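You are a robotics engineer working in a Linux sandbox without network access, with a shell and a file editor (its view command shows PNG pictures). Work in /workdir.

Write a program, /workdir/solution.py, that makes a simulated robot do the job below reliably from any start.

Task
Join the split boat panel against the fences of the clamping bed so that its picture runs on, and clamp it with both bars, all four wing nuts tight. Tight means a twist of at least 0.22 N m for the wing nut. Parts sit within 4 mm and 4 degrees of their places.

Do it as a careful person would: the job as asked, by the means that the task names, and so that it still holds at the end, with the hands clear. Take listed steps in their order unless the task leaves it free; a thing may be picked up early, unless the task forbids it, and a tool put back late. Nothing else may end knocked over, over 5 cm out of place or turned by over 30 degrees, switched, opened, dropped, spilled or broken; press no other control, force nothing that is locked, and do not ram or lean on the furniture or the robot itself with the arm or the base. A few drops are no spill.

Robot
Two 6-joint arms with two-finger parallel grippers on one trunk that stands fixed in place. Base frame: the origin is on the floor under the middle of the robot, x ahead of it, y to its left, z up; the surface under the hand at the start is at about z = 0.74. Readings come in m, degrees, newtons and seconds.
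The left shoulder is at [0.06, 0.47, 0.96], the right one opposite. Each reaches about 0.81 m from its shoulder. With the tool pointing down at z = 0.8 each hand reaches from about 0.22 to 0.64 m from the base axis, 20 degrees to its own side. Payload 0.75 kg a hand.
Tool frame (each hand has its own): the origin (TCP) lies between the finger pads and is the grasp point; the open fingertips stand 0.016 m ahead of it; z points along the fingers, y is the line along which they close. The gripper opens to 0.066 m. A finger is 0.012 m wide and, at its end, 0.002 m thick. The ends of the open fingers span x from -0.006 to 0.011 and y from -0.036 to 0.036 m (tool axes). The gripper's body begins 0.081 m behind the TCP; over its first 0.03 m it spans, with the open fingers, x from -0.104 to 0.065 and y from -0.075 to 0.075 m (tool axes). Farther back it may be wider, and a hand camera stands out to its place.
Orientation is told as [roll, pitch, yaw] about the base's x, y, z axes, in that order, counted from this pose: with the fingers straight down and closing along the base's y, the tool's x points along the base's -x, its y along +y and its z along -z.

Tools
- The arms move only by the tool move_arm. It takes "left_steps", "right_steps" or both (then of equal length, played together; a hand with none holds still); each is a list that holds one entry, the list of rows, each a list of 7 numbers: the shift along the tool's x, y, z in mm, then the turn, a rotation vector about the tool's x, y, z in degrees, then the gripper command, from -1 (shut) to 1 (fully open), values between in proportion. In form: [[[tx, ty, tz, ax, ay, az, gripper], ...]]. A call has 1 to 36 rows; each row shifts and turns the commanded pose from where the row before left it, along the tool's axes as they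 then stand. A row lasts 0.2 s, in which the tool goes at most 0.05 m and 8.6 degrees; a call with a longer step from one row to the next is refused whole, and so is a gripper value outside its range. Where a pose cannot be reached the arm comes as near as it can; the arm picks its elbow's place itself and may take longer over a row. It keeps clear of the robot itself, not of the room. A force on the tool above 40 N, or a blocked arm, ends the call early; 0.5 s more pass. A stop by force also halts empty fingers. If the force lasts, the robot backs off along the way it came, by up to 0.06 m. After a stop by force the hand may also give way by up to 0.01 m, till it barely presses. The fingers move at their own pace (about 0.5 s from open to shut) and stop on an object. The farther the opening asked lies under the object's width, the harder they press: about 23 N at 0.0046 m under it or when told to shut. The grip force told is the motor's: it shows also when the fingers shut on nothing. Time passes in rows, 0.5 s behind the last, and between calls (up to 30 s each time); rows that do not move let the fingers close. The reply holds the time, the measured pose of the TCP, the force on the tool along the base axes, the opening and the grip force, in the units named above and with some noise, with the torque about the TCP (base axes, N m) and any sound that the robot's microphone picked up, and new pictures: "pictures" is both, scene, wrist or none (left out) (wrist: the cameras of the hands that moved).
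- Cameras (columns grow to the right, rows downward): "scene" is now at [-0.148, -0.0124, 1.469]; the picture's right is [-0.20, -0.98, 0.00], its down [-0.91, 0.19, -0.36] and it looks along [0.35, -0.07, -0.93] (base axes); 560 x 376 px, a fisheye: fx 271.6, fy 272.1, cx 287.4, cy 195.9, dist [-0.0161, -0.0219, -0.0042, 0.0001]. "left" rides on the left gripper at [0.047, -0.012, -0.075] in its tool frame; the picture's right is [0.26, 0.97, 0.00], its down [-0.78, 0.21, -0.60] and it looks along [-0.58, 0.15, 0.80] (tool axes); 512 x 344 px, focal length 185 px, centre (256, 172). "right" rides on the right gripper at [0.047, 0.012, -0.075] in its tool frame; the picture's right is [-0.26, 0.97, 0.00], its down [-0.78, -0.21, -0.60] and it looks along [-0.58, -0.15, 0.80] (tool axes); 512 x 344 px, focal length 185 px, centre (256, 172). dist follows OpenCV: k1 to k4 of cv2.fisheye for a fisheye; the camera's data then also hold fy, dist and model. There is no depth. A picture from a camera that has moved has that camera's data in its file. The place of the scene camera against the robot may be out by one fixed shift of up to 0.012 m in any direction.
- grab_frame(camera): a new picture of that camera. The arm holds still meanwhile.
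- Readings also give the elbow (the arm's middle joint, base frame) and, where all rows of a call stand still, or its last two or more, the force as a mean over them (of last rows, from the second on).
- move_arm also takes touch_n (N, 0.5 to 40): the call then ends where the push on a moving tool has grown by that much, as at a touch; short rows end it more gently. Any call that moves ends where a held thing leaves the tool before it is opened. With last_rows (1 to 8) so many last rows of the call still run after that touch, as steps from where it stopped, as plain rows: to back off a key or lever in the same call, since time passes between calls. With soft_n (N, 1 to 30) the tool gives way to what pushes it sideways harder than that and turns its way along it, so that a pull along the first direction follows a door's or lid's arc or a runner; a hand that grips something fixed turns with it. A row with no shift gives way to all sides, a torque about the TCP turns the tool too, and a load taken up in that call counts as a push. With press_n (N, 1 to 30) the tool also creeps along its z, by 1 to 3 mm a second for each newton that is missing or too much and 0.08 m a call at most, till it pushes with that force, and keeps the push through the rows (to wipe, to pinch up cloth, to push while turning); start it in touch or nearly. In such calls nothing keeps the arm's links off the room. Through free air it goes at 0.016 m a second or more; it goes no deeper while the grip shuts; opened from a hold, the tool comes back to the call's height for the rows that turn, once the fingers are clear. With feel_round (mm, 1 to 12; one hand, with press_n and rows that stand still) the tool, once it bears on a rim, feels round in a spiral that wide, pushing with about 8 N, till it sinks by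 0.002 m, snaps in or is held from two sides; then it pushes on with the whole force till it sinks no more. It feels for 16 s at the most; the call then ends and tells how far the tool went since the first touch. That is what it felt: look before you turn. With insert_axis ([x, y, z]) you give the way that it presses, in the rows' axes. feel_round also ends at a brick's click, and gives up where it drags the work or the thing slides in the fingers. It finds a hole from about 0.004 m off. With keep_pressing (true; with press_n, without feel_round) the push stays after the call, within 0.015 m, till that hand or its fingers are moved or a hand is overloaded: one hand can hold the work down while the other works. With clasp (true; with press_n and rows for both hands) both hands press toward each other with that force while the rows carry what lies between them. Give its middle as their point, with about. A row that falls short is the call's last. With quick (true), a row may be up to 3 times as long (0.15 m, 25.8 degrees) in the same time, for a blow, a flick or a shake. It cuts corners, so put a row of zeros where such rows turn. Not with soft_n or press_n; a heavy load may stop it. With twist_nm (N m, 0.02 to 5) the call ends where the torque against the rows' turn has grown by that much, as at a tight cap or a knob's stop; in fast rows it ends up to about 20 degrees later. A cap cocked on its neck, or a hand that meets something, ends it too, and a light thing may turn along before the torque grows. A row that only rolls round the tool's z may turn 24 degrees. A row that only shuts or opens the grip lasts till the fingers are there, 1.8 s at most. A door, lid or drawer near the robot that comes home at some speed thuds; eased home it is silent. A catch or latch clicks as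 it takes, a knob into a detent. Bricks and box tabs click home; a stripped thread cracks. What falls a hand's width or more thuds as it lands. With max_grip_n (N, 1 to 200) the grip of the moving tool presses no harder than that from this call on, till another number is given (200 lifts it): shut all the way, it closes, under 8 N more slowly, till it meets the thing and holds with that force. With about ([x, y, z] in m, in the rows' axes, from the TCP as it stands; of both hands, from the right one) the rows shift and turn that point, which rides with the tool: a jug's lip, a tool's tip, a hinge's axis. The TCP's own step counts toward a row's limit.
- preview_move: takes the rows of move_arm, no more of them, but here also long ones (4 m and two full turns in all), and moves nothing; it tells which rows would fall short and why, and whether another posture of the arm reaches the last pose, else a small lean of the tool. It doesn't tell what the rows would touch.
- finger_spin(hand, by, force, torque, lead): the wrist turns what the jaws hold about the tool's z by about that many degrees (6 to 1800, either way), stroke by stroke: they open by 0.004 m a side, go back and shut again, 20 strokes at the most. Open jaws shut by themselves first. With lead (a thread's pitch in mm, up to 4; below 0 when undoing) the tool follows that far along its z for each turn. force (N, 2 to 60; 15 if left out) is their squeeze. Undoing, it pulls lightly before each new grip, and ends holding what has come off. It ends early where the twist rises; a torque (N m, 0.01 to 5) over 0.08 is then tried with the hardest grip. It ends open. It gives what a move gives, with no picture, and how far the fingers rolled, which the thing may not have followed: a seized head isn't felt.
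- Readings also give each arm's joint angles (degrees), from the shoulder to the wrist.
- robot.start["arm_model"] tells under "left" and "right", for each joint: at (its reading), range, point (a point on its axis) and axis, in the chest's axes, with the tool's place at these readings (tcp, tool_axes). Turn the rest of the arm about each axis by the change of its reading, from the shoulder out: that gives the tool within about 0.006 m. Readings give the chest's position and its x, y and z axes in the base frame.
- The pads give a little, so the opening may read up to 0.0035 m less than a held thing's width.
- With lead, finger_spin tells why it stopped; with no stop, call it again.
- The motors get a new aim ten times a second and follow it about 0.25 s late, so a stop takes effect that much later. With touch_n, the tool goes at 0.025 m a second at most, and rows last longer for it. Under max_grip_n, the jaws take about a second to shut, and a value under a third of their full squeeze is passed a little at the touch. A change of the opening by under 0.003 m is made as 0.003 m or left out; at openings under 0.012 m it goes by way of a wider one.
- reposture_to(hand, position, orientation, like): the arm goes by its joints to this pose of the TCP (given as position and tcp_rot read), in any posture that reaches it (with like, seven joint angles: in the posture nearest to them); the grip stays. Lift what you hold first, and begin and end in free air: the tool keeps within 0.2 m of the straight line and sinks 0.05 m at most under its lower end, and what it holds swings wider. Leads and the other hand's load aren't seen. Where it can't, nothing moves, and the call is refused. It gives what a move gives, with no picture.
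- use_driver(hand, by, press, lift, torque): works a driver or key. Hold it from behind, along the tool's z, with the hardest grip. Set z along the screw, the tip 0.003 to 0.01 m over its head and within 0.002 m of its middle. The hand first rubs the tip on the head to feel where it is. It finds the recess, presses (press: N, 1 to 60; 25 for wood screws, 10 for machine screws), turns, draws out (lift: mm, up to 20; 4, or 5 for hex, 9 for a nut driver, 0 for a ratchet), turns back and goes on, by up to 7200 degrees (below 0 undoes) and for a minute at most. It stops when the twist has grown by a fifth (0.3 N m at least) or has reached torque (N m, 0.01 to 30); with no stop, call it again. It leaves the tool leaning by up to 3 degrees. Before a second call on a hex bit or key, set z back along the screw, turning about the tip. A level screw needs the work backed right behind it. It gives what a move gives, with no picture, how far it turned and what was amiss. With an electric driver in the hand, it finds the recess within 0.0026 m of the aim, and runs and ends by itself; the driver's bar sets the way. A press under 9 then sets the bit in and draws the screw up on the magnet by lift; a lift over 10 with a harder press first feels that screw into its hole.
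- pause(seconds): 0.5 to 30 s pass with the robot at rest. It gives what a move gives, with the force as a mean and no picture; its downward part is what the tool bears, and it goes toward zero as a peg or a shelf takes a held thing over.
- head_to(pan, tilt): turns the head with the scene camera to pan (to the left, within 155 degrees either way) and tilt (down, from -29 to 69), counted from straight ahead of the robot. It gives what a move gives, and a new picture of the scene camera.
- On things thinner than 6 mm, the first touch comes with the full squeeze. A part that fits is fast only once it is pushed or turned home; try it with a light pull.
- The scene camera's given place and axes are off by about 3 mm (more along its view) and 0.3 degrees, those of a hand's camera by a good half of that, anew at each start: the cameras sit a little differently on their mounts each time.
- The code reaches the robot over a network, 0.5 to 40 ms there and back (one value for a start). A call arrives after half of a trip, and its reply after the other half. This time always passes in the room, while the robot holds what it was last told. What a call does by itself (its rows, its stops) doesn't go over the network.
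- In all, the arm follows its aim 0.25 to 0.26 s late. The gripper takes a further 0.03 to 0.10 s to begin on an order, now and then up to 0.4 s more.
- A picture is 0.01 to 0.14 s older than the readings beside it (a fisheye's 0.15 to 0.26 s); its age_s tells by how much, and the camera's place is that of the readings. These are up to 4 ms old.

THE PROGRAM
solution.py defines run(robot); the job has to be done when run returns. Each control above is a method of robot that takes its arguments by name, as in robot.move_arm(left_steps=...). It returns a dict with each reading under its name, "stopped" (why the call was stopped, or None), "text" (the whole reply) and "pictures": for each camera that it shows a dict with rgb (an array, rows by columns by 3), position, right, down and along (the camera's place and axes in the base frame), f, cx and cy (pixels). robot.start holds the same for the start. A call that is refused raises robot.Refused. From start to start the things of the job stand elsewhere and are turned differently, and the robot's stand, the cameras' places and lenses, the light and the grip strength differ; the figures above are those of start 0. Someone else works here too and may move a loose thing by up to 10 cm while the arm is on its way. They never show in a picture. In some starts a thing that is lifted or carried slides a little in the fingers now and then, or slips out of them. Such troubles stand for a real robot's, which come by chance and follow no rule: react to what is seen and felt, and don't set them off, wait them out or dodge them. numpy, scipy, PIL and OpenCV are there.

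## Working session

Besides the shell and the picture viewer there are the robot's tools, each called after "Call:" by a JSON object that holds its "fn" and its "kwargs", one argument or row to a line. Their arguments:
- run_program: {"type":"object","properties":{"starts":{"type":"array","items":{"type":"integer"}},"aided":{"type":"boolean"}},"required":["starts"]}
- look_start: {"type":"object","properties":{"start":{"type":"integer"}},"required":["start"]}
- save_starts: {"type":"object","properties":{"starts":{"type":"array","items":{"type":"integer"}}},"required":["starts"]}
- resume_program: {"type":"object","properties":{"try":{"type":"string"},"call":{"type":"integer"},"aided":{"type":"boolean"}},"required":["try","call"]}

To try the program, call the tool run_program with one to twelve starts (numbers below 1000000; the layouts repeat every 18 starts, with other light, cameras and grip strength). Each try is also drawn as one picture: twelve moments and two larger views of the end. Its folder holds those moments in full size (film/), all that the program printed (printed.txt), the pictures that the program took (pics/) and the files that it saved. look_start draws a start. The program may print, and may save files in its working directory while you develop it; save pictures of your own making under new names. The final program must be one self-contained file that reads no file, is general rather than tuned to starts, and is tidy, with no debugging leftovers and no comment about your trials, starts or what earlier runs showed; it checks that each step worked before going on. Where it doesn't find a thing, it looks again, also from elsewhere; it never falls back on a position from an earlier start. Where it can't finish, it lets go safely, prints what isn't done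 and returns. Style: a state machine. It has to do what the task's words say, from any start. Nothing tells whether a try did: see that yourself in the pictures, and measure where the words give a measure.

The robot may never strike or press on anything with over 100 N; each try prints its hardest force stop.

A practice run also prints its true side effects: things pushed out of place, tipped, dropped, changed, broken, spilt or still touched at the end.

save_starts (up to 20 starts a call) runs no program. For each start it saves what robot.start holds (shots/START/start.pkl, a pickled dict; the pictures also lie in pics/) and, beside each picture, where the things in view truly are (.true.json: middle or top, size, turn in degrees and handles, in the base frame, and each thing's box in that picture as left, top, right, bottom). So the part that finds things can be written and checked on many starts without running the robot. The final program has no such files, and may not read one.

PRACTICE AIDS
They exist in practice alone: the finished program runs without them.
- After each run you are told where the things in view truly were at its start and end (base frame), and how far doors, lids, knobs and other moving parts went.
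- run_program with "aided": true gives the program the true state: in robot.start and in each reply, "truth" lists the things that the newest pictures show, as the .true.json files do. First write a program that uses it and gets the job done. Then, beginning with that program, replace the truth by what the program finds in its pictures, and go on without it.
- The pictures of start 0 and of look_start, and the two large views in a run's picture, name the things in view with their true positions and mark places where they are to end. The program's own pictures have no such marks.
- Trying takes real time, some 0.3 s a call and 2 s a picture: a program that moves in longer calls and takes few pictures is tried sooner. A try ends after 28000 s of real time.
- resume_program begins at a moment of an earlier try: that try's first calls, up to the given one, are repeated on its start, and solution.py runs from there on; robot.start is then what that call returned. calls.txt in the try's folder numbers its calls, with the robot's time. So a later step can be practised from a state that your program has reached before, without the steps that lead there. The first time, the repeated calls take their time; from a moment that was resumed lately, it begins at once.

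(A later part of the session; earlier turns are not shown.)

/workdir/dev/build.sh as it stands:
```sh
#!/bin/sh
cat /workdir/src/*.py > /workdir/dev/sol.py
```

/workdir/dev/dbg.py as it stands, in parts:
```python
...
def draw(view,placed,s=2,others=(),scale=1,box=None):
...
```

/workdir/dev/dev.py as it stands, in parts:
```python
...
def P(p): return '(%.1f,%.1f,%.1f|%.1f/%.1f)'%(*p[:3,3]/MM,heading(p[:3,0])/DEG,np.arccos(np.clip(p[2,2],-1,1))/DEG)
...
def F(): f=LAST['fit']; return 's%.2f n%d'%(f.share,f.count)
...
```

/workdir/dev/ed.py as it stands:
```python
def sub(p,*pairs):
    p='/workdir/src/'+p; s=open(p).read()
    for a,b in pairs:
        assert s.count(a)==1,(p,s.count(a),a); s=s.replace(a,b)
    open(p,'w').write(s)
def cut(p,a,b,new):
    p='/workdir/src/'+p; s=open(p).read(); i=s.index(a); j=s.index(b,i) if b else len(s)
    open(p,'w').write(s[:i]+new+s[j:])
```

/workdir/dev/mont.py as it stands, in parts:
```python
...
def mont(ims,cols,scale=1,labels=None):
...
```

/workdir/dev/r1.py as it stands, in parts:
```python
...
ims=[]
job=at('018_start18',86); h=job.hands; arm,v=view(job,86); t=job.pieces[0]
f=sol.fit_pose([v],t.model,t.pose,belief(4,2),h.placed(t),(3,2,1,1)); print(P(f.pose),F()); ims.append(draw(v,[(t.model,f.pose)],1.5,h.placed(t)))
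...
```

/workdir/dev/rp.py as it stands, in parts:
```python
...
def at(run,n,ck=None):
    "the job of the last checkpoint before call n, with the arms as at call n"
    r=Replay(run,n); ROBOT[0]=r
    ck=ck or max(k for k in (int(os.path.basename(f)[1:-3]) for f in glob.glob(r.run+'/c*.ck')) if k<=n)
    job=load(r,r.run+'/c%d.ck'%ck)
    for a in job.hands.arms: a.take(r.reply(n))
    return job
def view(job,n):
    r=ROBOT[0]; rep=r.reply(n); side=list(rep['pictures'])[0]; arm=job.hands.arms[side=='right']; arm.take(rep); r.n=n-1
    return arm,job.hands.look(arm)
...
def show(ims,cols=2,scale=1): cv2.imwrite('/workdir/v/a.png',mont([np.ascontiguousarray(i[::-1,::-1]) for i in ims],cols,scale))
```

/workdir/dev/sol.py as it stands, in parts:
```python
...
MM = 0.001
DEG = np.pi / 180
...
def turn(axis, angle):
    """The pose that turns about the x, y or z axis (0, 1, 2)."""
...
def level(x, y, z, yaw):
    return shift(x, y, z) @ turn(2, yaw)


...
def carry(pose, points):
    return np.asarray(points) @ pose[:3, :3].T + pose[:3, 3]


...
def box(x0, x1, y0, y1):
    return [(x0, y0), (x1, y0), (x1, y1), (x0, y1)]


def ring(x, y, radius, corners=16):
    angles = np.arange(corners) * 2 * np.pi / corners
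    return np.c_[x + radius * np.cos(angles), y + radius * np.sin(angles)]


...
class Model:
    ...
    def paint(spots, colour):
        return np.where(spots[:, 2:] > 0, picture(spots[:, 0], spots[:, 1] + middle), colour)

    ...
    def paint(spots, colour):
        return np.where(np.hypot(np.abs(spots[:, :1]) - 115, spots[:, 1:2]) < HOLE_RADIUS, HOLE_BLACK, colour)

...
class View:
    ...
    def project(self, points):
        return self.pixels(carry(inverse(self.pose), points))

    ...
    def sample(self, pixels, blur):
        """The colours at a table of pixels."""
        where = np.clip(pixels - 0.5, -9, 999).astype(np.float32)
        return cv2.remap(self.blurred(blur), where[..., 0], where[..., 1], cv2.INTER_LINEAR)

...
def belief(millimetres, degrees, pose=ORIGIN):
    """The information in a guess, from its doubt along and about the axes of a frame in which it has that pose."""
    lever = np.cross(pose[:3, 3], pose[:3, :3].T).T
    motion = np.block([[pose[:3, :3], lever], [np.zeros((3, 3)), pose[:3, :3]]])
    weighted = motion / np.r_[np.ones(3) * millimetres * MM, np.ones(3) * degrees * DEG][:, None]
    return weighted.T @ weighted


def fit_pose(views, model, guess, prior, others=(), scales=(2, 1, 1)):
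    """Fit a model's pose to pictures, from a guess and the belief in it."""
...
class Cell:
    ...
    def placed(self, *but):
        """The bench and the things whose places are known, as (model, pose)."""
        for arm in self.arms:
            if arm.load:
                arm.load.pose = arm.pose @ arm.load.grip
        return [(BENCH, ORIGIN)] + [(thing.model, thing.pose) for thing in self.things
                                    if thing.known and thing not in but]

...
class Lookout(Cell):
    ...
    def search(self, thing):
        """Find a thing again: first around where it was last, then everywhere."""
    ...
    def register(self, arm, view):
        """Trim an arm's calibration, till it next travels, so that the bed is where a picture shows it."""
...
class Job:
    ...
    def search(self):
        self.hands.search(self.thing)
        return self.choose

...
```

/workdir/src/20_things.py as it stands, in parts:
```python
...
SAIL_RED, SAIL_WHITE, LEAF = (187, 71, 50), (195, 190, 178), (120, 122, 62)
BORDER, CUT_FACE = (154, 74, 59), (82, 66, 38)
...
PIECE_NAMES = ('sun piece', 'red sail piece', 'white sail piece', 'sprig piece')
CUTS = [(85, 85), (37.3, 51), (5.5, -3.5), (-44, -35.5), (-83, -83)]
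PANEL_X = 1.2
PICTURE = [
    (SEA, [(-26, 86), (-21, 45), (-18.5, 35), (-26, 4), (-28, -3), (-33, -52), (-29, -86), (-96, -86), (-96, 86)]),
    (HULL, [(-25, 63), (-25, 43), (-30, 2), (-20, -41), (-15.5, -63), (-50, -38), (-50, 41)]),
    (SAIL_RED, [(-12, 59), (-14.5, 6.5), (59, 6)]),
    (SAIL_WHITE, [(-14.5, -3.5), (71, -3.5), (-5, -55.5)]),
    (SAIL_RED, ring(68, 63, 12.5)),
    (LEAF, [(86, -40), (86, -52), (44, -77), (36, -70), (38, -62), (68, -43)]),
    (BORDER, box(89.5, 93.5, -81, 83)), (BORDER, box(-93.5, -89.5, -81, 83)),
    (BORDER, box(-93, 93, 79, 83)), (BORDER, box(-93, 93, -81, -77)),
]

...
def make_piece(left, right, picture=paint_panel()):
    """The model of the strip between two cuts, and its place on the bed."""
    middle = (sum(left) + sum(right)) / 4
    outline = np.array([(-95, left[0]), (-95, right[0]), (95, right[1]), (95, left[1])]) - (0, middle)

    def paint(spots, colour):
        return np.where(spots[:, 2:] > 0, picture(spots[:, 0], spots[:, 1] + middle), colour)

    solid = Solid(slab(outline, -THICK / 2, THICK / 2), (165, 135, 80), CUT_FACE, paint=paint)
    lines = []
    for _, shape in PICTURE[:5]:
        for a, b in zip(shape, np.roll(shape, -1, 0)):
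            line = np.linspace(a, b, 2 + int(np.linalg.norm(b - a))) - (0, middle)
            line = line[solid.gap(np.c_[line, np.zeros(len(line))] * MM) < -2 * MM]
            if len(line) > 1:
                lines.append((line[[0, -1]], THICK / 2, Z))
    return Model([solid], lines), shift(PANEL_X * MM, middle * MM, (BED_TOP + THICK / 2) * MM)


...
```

View /workdir/runs/018_start21/film.png

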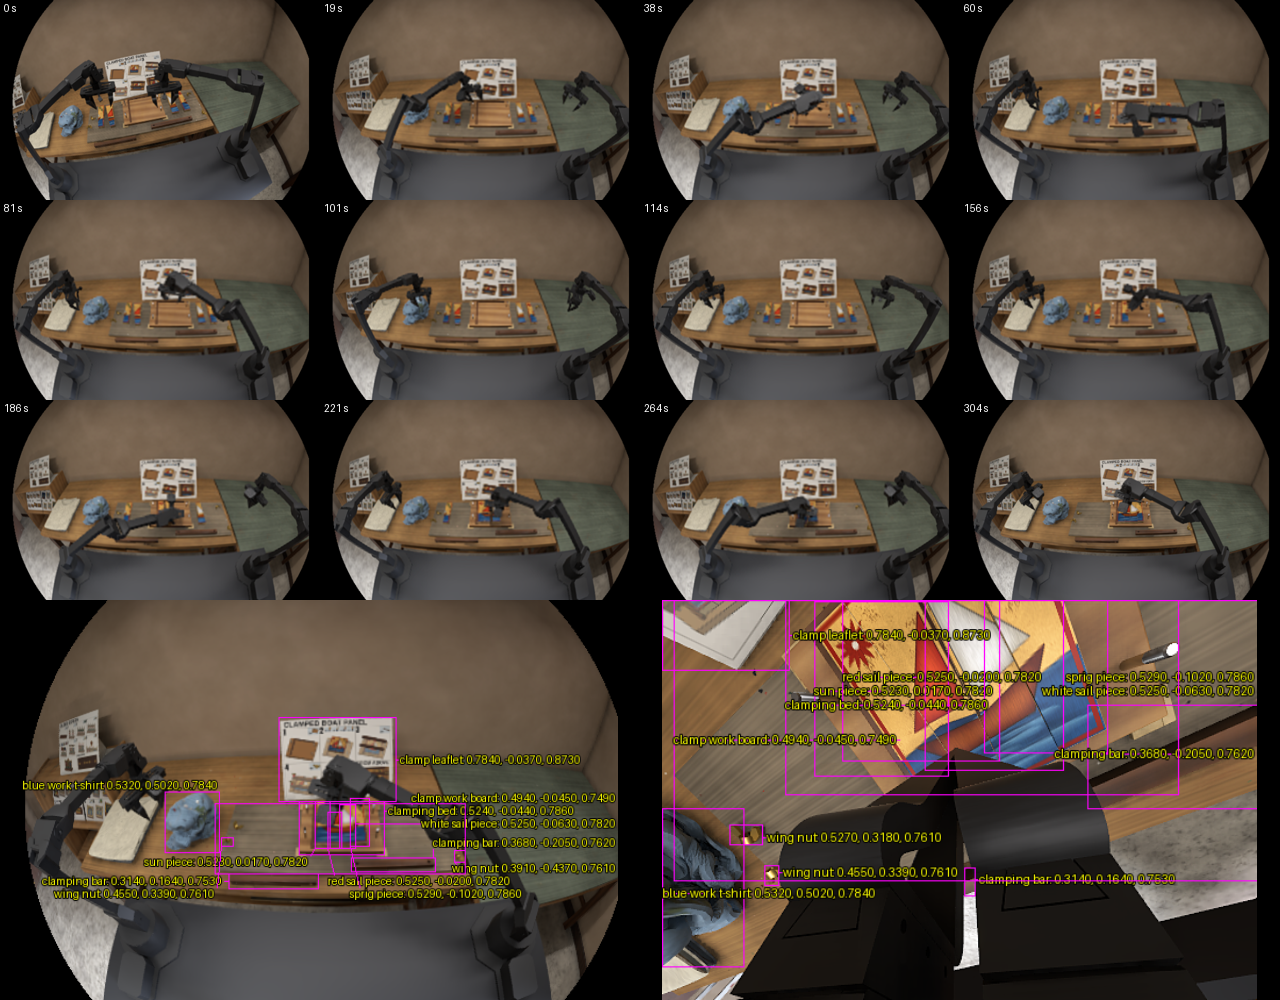

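```bash
cd /workdir; cat runs/018_start21/out.txt; cat dev/rec.py; cat layouts.txt | head -60
```

```text
  60   114 identify sun(5.1,-285.0,11.0|-0.1/0.4) red(-5.8,223.2,10.6|5.8/0.4) whi(5.3,-204.9,10.7|0.1/0.3) spr(4.7,295.4,10.5|-0.0/0.2) cla(-155.2,-160.4,9.8|90.0/1.0) cla(-210.3,209.1,1.5|91.4/90.8) win(-137.2,-382.2,7.5|-158.6/86.7) win(71.4,-349.5,9.2|-63.9/90.7) win(-57.2,383.5,7.9|79.9/87.5) win(-5.9,370.4,9.1|56.6/90.1)
  60   114 plan sun piece r w41 20>20 (-4.8,37.6,30.0|0.0/0.0)
  62   137   track sun piece (5.6,-285.1,10.4|-0.2/0.3) s0.53 n136  TRUE (5,-289,10|-90/0)
  63   138     settle [-2.1  -0.29 -0.24] 0.2
  64   139     settle [ 0.74 -0.02 -0.33] 0.1
  68   145   register [ 0.02  0.12 -0.49 -0.19 -0.06 -0.08] s0.70 n263
  68   145   grip change [-1.58 -0.39  1.61  0.19 -0.71 -0.12] s0.50 n138 w 40.8 (-1.3,33.3,64.6|-0.8/0.6)  TRUE (-1,30,66|-91/2)
  69   146     settle [ 1.08 -0.73 -0.17] 0.4
  70   147     settle [ 0.05 -0.37  0.18] 0.2
  71   149   let go (0.1,40.4,28.8|0.2/0.2)
  73   151 push sun piece [0. 1. 0.] 24.2
  75   157     settle [ 0.6  -0.27  2.57] 0.4
  76   158     settle [-1.25 -0.92 -0.29] 0.6
  79   162   by right lean 30
  81   166   register [-0.06  0.33 -0.94  0.04  0.02  0.01] s0.60 n248
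  81   166   track sun piece (-0.1,64.4,30.1|0.0/0.0) s0.51 n103  TRUE (0,61,30|-90/0)
  81   166 plan red sail piece l w39 40>40 (-4.8,2.6,30.0|0.0/0.0)
  84   175   track red sail piece (-4.7,223.0,9.9|5.8/0.2) s0.60 n203  TRUE (-5,224,10|-84/0)
  85   176     settle [ 0.97 -2.7  -0.36] 0.4
  86   177     settle [-0.42 -0.26  0.93] 0.1
  90   183   register [ 0.01  0.8   0.1  -0.01  0.08  0.05] s0.57 n150
  90   183   grip change [ 0.51  0.2  -0.66  0.06 -0.63 -0.2 ] s0.66 n168 w 39.1 (-5.3,4.8,61.5|0.7/1.2)  TRUE (-6,7,61|-89/1)
  92   185     settle [ 0.79  0.21 -1.85] 0.3
  93   186     settle [ 0.67 -0.14 -0.24] 0.1
  94   187   let go (1.1,0.4,31.1|-0.4/0.2)
  96   190 push red sail piece [0. 1. 0.] 22.1
  99   199     settle [0.41 0.21 2.2 ] 0.5
 100   200     settle [-1.25  0.33 -1.03] 0.3
 103   204   by right lean 14
 105   205   register [-0.04  0.53 -0.31 -0.    0.07 -0.04] s0.65 n248
 105   205   track sun piece (-0.2,64.5,30.2|-0.2/0.1) s0.72 n81  TRUE (0,61,30|-90/0)
 105   205   track red sail piece (0.2,22.5,30.5|-0.5/0.1) s0.63 n107  TRUE (1,24,30|-90/0)
 105   205 plan white sail piece r w40 10>10 (-4.8,-33.4,30.0|0.0/0.0)
 107   209   track white sail piece (4.4,-204.8,8.7|-0.1/1.0) s0.56 n191  TRUE (5,-205,10|-90/0)
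 109   212     settle [ 0.11  0.46 -0.63] 0.2
 110   213     settle [-1.22 -0.54 -0.46] 0.1
 114   218   register [ 0.36  1.03 -0.6   0.11  0.02 -0.09] s0.66 n83
 114   218   grip change [ 0.17 -0.45 -0.43  0.47  0.05 -0.1 ] s0.61 n214 w 40.3 (-2.9,-35.4,65.0|-0.1/0.9)  TRUE (-2,-35,65|-90/1)
 117   222     settle [-0.73 -1.06 -0.1 ] 0.4
 118   222     settle [0.44 0.37 0.2 ] 0.2
 119   224   let go (0.4,-29.7,30.0|0.2/0.4)
 121   226 push white sail piece [0. 1. 0.] 10.3
 123   230     settle [0.13 0.38 1.83] 0.3
 124   231     settle [-1.21 -0.69 -1.3 ] 0.5
 127   234   by right lean 15
 129   237   register [ 0.66  1.17 -0.29 -0.   -0.01  0.04] s0.63 n240
 129   237   track sun piece (0.2,64.5,30.3|-0.4/0.2) s0.68 n81  TRUE (0,61,30|-90/0)
 129   237   track red sail piece (0.4,22.2,30.9|-0.1/0.2) s0.62 n94  TRUE (1,24,30|-90/0)
 129   237   track white sail piece (0.7,-20.0,29.6|0.4/0.1) s0.49 n103  TRUE (1,-20,30|-90/0)
 129   237 plan sprig piece l w42 19>20 (-35.0,25.0,51.0|-15.0/0.0) ; r w43 20>20 (-4.8,-81.4,30.0|0.0/0.0)
 132   250   track sprig piece (4.7,295.1,8.0|0.2/0.6) s0.58 n152  TRUE (4,296,10|-90/0)
 133   251     settle [-0.63 -0.99  0.17] 0.4
 134   252     settle [-0.37 -0.4   0.25] 0.4
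 138   258   register [ 0.87  1.01 -0.35  0.04  0.17 -0.01] s0.65 n163
 138   258   grip change [-1.75  0.7  -0.83  0.08 -1.84 -0.17] s0.46 n127 w 40.6 (-36.8,25.4,82.6|-14.8/1.6)  TRUE (-36,28,84|-105/1)
 139   259     settle [ 0.25 -0.18 -1.44] 0.2
 141   261     settle [ 0.72  0.91 -1.13] 0.3
 142   262   let go (-35.4,24.8,50.4|-15.2/0.1)
 144   265 plan sprig piece r w43 20>20 (-4.8,-81.4,30.0|0.0/0.0)
 147   274   track sprig piece (-34.1,26.0,49.6|-15.4/1.5) s0.71 n168  TRUE (-34,27,50|-105/0)
 148   275     settle [ 0.94  0.15 -0.38] 0.3
 150   277     settle [-0.5  -0.97 -1.23] 0.5
 154   283   register [ 0.89  1.44 -0.16 -0.06  0.01 -0.17] s0.53 n76
 154   283   grip change [-3.76 -0.61  5.47  0.96 -2.93  0.06] s0.51 n145 w 41.3 (-5.7,-83.4,56.9|0.3/3.3)  TRUE (-4,-81,63|-90/2)
 157   286     settle [-0.78  0.18 -1.64] 0.3
 158   287     settle [-0.2   0.18  0.17] 0.5
 159   288   let go (2.3,-81.5,28.6|0.0/0.2)
 161   290 push sprig piece [0. 1. 0.] 20.1
 163   295     settle [0.79 1.56 1.72] 0.3
 164   296     settle [-0.18  0.46 -0.17] 0.2
 168   301   by right lean 0
 170   304   register [ 0.8   1.08 -0.61 -0.    0.17  0.01] s0.70 n321
 170   304   track sun piece (-0.1,64.4,30.5|-0.2/0.2) s0.54 n86  TRUE (-1,61,30|-90/0)
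 170   304   track red sail piece (0.2,22.2,31.0|-0.0/0.3) s0.63 n117  TRUE (1,24,30|-90/0)
 170   304   track white sail piece (0.8,-20.4,29.7|0.1/0.1) s0.48 n106  TRUE (1,-19,30|-90/0)
 170   304   track sprig piece (4.9,-61.6,30.3|-0.7/0.1) s0.72 n105  TRUE (5,-58,34|-90/2)
Trouble: neither arm can bring the sprig piece to its place.
 170   304 recover s0.72 n105
Trouble: neither arm can bring the sprig piece to its place.
 170   304 recover s0.72 n105
Trouble: neither arm can bring the sprig piece to its place.
 170   304 recover s0.72 n105
Trouble: neither arm can bring the sprig piece to its place.
 170   304 recover s0.72 n105
Trouble: neither arm can bring the sprig piece to its place.
 170   304 recover s0.72 n105
Trouble: neither arm can bring the sprig piece to its place.
 170   304 recover s0.72 n105
Trouble: neither arm can bring the sprig piece to its place.
 170   304 recover s0.72 n105
Trouble: neither arm can bring the sprig piece to its place.
 170   304 recover s0.72 n105
Trouble: neither arm can bring the sprig piece to its place.
 170   304 recover s0.72 n105
Trouble: neither arm can bring the sprig piece to its place.
 170   304 recover s0.72 n105
Trouble: neither arm can bring the sprig piece to its place.
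 170   304 recover s0.72 n105
Trouble: neither arm can bring the sprig piece to its place.
 170   304 recover s0.72 n105
Trouble: neither arm can bring the sprig piece to its place.
 170   304 recover s0.72 n105
Trouble: neither arm can bring the sprig piece to its place.
 170   304 recover s0.72 n105
Trouble: neither arm can bring the sprig piece to its place.
 170   304 recover s0.72 n105
Trouble: neither arm can bring the sprig piece to its place.
 170   304 recover s0.72 n105
Trouble: neither arm can bring the sprig piece to its place.
 170   304 recover s0.72 n105
Trouble: neither arm can bring the sprig piece to its place.
 170   304 recover s0.72 n105
Trouble: neither arm can bring the sprig piece to its place.
 170   304 recover s0.72 n105
Trouble: neither arm can bring the sprig piece to its place.
 170   304 recover s0.72 n105
Trouble: neither arm can bring the sprig piece to its place.
 170   304 END
real 625 cpu 60
"dev-only: records everything that passes between the program and the robot"
import pickle, cv2, numpy as np, sys, contextlib, traceback, time
class Rec:
    def __init__(s,robot):
        s._r=robot; s.start=robot.start; s.Refused=robot.Refused; s.log=[]; s.tag=''; s.n=0; s.t=0; s.truth={}
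    def __getattr__(s,name):
        f=getattr(s._r,name)
        def g(**kw):
            r=f(**kw); s.n+=1; s.log.append((s.n,name,kw,{k:v for k,v in r.items() if k not in('pictures','text')}))
            if r.get('truth') and r.get('pictures'):
                t=r['truth']; t=t['things'] if isinstance(t,dict) else t
                for n in {x['name'] for x in t}: s.truth[n]=[x for x in t if x['name']==n]
            odd=[l for l in r.get('text','').split('\n') if l and not l.startswith(('left','right','chest','head p','time_s','pictures','taken'))]
            if odd or r.get('stopped'): print('   #',s.n,r.get('stopped'),odd)
            if 'time_s' in r: s.t=r['time_s']
            return r
        return g
@contextlib.contextmanager
def recorded(robot):
    r=Rec(robot); r.extra={}; old=sys.stdout; sys.stdout=open('out.txt','w',buffering=1); t=time.time()
    try: yield r
    except Exception: traceback.print_exc(file=sys.stdout)
    finally:
        print('real',round(time.time()-t),'cpu',round(time.process_time()))
        sys.stdout=old; pickle.dump((None,r.log,r.extra),open('log.pkl','wb'))
def things(rep,name):
    t=rep['truth']; t=t['things'] if isinstance(t,dict) else t
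    return [x for x in t if x['name']==name]
def precal(c,run):
    "dev shortcut: reuse the calibration of an earlier run of the same start"
    k=pickle.load(open('/workdir/runs/%s/log.pkl'%run,'rb'))[2]; c.set_base(k['base'])
    for a,(o,m) in zip(c.arms,k['arms']): a.offsets,a.mount=o,m
import copyreg, io
class _P(pickle.Pickler):
    def persistent_id(s,o):
        import sol
        if isinstance(o,Rec): return 'robot'
        for k,m in models().items():
            if o is m: return k
def models():
    import sol
    return dict(NUT=sol.NUT,BAR=sol.BAR,BENCH=sol.BENCH,SURROUNDS=sol.SURROUNDS,**{n:m for n,(m,_) in sol.PIECES.items()})
class _U(pickle.Unpickler):
    def persistent_load(s,k): return s.robot if k=='robot' else models()[k]
def save(o,robot,name):
    with open(name+'.ck','wb') as f: _P(f).dump(o)
def load(robot,path):
    with open(path,'rb') as f: u=_U(f); u.robot=robot; return u.load()
--- 0 [0.3541, 0.3037, 1.0502] [0.3522, -0.0302, 0.9662] [-11.8, 68.8]
   blue work t-shirt [0.482, 0.602, 0.784]
   clamp leaflet  [0.736, 0.15, 0.873] -91.0 0 [0.74, 1.005] 
   clamp work boa [0.443, 0.055, 0.749] -90.0 0 [0.74, 0.759] 
   clamping bar   [0.318, -0.105, 0.762] -90.0 0 [0.752, 0.772] 
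   clamping bar   [0.318, 0.215, 0.762] -90.0 0 [0.752, 0.772] 
   clamping bed   [0.473, 0.055, 0.786] -90.0 0 [0.752, 0.821] 
   red sail piece [0.478, 0.266, 0.762] -90.0 0 [0.752, 0.772] 
   sprig piece    [0.478, 0.352, 0.762] -90.0 0 [0.752, 0.772] 
   sun piece      [0.474, -0.245, 0.762] 92.0 0 [0.752, 0.772] 
   white sail pie [0.478, -0.15, 0.762] -90.0 0 [0.752, 0.772] 
   wing nut       [0.421, -0.339, 0.761] 8.0 90 [0.752, 0.77] 
   wing nut       [0.425, 0.469, 0.749] -86.0 90 [0.734, 0.765] 
   wing nut       [0.493, -0.329, 0.761] -166.0 90 [0.752, 0.77] 
   wing nut       [0.594, 0.426, 0.761] 48.0 90 [0.752, 0.77] 
--- 1 [0.3712, 0.2483, 1.0064] [0.2794, -0.0786, 1.0651] [-22.7, 68.8]
   blue work t-shirt [0.482, 0.552, 0.784]
   clamp work boa [0.443, 0.005, 0.749] -90.0 0 [0.74, 0.759] 
   clamping bar   [0.31, -0.134, 0.762] 83.0 0 [0.752, 0.772] 
   clamping bar   [0.318, 0.165, 0.762] -90.0 0 [0.752, 0.772] 
   clamping bed   [0.473, 0.005, 0.786] -90.0 0 [0.752, 0.821] 
   red sail piece [0.491, 0.189, 0.762] -88.0 0 [0.752, 0.772] 
   sprig piece    [0.478, 0.302, 0.762] -90.0 0 [0.752, 0.772] 
   sun piece      [0.478, -0.283, 0.762] -90.0 0 [0.752, 0.772] 
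   white sail pie [0.478, -0.2, 0.762] -90.0 0 [0.752, 0.772] 
   wing nut       [0.336, -0.33, 0.761] -153.0 90 [0.752, 0.77] 
   wing nut       [0.457, 0.386, 0.761] 77.0 90 [0.752, 0.77] 
   wing nut       [0.543, 0.39, 0.761] -70.0 90 [0.752, 0.77] 
--- 2 [0.3773, 0.2716, 1.0096] [0.3501, -0.0506, 0.9974] [21.6, 58.8]
   blue work t-shirt [0.482, 0.603, 0.784]
   clamp leaflet  [0.737, 0.006, 0.873] -90.0 0 [0.74, 1.005] 
   clamp work boa [0.443, 0.055, 0.749] -90.0 0 [0.74, 0.759] 
   clamping bar   [0.301, 0.331, 0.762] 98.0 0 [0.752, 0.772] 
   clamping bar   [0.318, -0.105, 0.762] -90.0 0 [0.752, 0.772] 
   clamping bed   [0.473, 0.055, 0.786] -90.0 0 [0.752, 0.821] 
   red sail piece [0.478, 0.266, 0.762] -90.0 0 [0.752, 0.772] 
   sprig piece    [0.478, 0.352, 0.762] -90.0 0 [0.752, 0.772] 
   sun piece      [0.573, -0.347, 0.762] -172.0 0 [0.752, 0.772] 
   white sail pie [0.478, -0.15, 0.762] -90.0 0 [0.752, 0.772] 
   wing nut       [0.397, 0.462, 0.752] 1.0 73 [0.74, 0.764] 
   wing nut       [0.413, -0.31, 0.764] -90.0 0 [0.752, 0.776] 
   wing nut       [0.473, -0.318, 0.761] 123.0 90 [0.752, 0.77] 
--- 3 [0.3217, 0.1483, 1.018] [0.329, -0.1309, 1.0312] [9.8, 39.2]
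   clamp work boa [0.493, -0.045, 0.749] -90.0 0 [0.74, 0.759] 
   clamping bar   [0.314, 0.164, 0.753] -89.0 90 [0.74, 0.766] 
   clamping bar   [0.368, -0.205, 0.762] -90.0 0 [0.752, 0.772] 
   clamping bed   [0.523, -0.045, 0.786] -90.0 0 [0.752, 0.821] 
   red sail piece [0.518, 0.179, 0.762] -84.0 0 [0.752, 0.772] 
   sprig piece    [0.528, 0.252, 0.762] -90.0 0 [0.752, 0.772] 
   sun piece      [0.528, -0.334, 0.762] -90.0 0 [0.752, 0.772] 
   white sail pie [0.528, -0.25, 0.762] -90.0 0 [0.752, 0.772] 
   wing nut       [0.391, -0.437, 0.761] 23.0 90 [0.752, 0.77] 
   wing nut       [0.455, 0.339, 0.761] -100.0 90 [0.752, 0.77] 
   wing nut       [0.527, 0.318, 0.761] 57.0 90 [0.752, 0.77] 
   wing nut       [0.583, -0.398, 0.761] -63.0 90 [0.752, 0.77] 
--- 4 [0.322, 0.1487, 1.0473] [0.3806, -0.1736, 0.9958] [11.3, 42.4]
   clamp leaflet  [0.686, 0.038, 0.873] -83.0 0 [0.74, 1.005] 
   clamp work boa [0.393, -0.045, 0.749] -90.0 0 [0.74, 0.759] 
   clamping bar   [0.238, 0.171, 0.761] 108.0 12 [0.74, 0.782] 
   clamping bar   [0.268, -0.205, 0.762] -90.0 0 [0.752, 0.772] 
```

```bash
cd /workdir/dev; cat > o1.py <<'E'
from rp import *
ims=[]
for run,n,k in (('018_start21',62,0),('018_start21',84,1),('018_start21',107,2),('018_start21',147,3)):
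    job=at(run,n); h=job.hands; arm,v=view(job,n); t=job.pieces[k]
    f=sol.fit_pose([v],t.model,t.pose,belief((5,5,1),(1,.5,3)),h.placed(t),(3,2,1,1)); print(P(f.pose),F())
    S=5
    xs,ys=np.meshgrid(np.arange(-105,105,1/S),np.arange(32,-32,-1/S))
    pts=carry(f.pose,np.stack([xs,ys,0*xs+10],-1)*MM)
    im=v.sample(v.project(pts),0.3).clip(0,255).astype(np.uint8)[...,::-1].copy()
    m=t.model.solids[0].paint(np.c_[xs.ravel().clip(-99,99),ys.ravel(),0*xs.ravel()+10],np.zeros((xs.size,3))).reshape(im.shape)[...,::-1].astype(np.uint8).copy()
    for p in t.model.points[t.model.points[:,2]>9*MM]/MM: 
        for i in (im,m): cv2.circle(i,(int((p[0]+105)*S),int((32-p[1])*S)),1,(0,255,0),-1)
    ims+=[im]
cv2.imwrite('/workdir/v/a.png',mont(ims,1))
E
python3 o1.py
```

```text
(5.6,-285.2,10.6|-0.2/0.4) s0.52 n134
(-4.7,223.0,9.9|5.8/0.2) s0.60 n203
(4.8,-205.2,9.8|-0.0/0.6) s0.57 n195
(-34.0,26.1,50.1|-15.3/0.4) s0.69 n165
```

View /workdir/v/a.png

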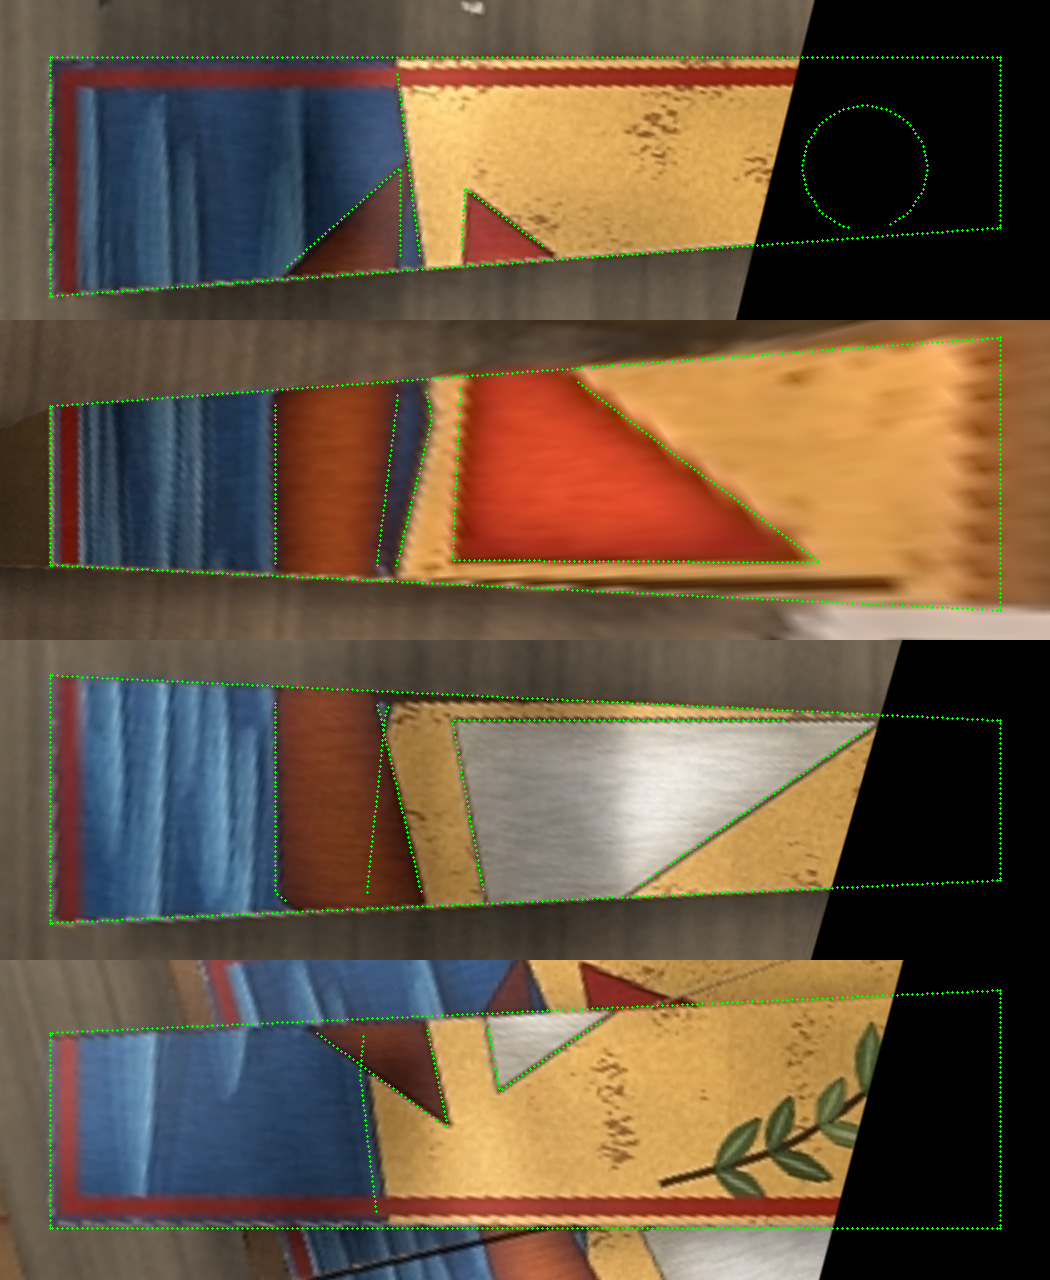

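```bash
cd /workdir/dev; python3 - <<'E'
from ed import *
sub('20_things.py',
("CUTS = [(85, 85), (37.3, 51), (5.5, -3.5), (-44, -35.5), (-83, -83)]","CUTS = [(84.8, 84.8), (37.3, 51), (5.5, -3.5), (-44, -35.5), (-82, -82)]"),
("""    (SAIL_RED, ring(68, 63, 12.5)),
    (LEAF, [(86, -40), (86, -52), (44, -77), (36, -70), (38, -62), (68, -43)]),
    (BORDER, box(89.5, 93.5, -81, 83)), (BORDER, box(-93.5, -89.5, -81, 83)),
    (BORDER, box(-93, 93, 79, 83)), (BORDER, box(-93, 93, -81, -77)),
]""","""    (BORDER, box(89.6, 93.3, -80.4, 83)), (BORDER, box(-93.3, -89.6, -80.4, 83)),
    (BORDER, box(-93, 93, 79.3, 83)), (BORDER, box(-93, 93, -80.4, -76.7)),
    (SAIL_RED, ring(68, 63, 12.5)),
    (LEAF, [(86, -40), (86, -52), (44, -76), (36, -70), (38, -62), (68, -43)]),
]"""),
("for _, shape in PICTURE[:5]:","for _, shape in PICTURE[:-2]:"))
E
sh build.sh; cat > o2.py <<'E'
from rp import *
import re
ims=[]
for run in ('018_start21','018_start18','018_start23'):
  L=open('/workdir/runs/%s/out.txt'%run).read().split('\n'); name=None; cnt=0
  for i,l in enumerate(L):
    if ' plan ' in l: name=re.search('plan (.*?piece)',l)[1]
    if 'grip change' in l and cnt<6:
        cnt+=1
        n=int(l.split()[0]); job=at(run,n); h=job.hands; t=[p for p in job.pieces if p.name==name][0]
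        arm,v=view(job,n); t.known=False; v=h.register(arm,v)
        m=re.search(r'\((\S+?),(\S+?),(\S+?)\|(\S+?)/(\S+?)\)',l); x,y,z,yaw,tl=map(float,m.groups())
        print(run,n,name,l[l.index('s0.'):])
        for dz,dp in ((0,0),(4,0),(-3,2),(3,-3)):
            g=level(x*MM,y*MM,(z+dz)*MM,yaw*DEG)@turn(1,dp*DEG)
            f=sol.fit_pose([v],t.model,g,belief((4,2,4),(1.5,8,1.5)),h.placed(t),(4,3,2,1,1)); print('     ',P(f.pose),F())
        ims.append(draw(v,[(t.model,f.pose)],1,h.placed(t)))
show(ims[:6],3)
E
python3 o2.py 2>&1 | grep -v register
```

```text
018_start21 68 sun piece s0.50 n138 w 40.8 (-1.3,33.3,64.6|-0.8/0.6)  TRUE (-1,30,66|-91/2)
      (-1.3,33.3,65.3|-0.7/0.9) s0.64 n252
      (-1.2,33.2,65.4|-0.7/1.0) s0.64 n255
      (-1.3,33.3,65.2|-0.6/0.9) s0.64 n254
      (-1.3,33.2,65.4|-0.7/1.0) s0.64 n256
018_start21 90 red sail piece s0.66 n168 w 39.1 (-5.3,4.8,61.5|0.7/1.2)  TRUE (-6,7,61|-89/1)
      (-5.0,5.0,61.4|0.8/1.2) s0.63 n187
      (-5.0,5.0,61.4|0.8/1.1) s0.63 n187
      (-5.0,5.0,61.4|0.8/1.1) s0.63 n187
      (-5.0,5.0,61.4|0.8/1.2) s0.63 n187
018_start21 114 white sail piece s0.61 n214 w 40.3 (-2.9,-35.4,65.0|-0.1/0.9)  TRUE (-2,-35,65|-90/1)
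      (-3.0,-35.4,64.8|-0.1/1.2) s0.63 n239
      (-3.0,-35.4,64.8|-0.1/1.2) s0.63 n239
      (-3.0,-35.4,64.8|-0.1/1.2) s0.63 n239
      (-3.0,-35.4,64.8|-0.1/1.2) s0.64 n240
018_start21 138 sprig piece s0.46 n127 w 40.6 (-36.8,25.4,82.6|-14.8/1.6)  TRUE (-36,28,84|-105/1)
      (-36.4,25.5,84.1|-15.0/0.8) s0.60 n240
      (-36.4,25.5,84.1|-15.0/0.8) s0.60 n243
      (-36.4,25.5,84.0|-15.0/0.8) s0.60 n239
      (-36.4,25.5,84.1|-15.0/0.8) s0.60 n241
018_start21 154 sprig piece s0.51 n145 w 41.3 (-5.7,-83.4,56.9|0.3/3.3)  TRUE (-4,-81,63|-90/2)
      (-4.9,-83.9,58.3|-0.2/3.3) s0.62 n263
      (-4.7,-83.9,59.0|-0.1/3.0) s0.62 n261
      (-5.1,-83.9,57.5|-0.2/3.7) s0.61 n262
      (-4.7,-83.9,58.9|-0.2/3.1) s0.62 n262
018_start23 68 sun piece s0.51 n136 w 39.8 (-4.1,49.1,61.2|-0.0/0.3)  TRUE (-4,45,62|-90/1)
      (-4.3,49.3,61.7|0.2/0.5) s0.62 n205
      (-4.3,49.3,61.7|0.2/0.5) s0.62 n205
      (-4.3,49.3,61.6|0.2/0.5) s0.62 n205
      (-4.3,49.3,61.7|0.2/0.5) s0.62 n205
018_start23 93 red sail piece s0.69 n293 w 42.5 (-35.8,199.1,43.0|0.2/0.4)  TRUE (-35,199,44|-90/1)
      (-35.8,199.1,43.1|0.2/0.6) s0.70 n313
      (-35.8,199.1,43.1|0.2/0.6) s0.70 n313
      (-35.8,199.1,43.1|0.2/0.6) s0.70 n315
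      (-35.8,199.1,43.1|0.2/0.6) s0.70 n314
```

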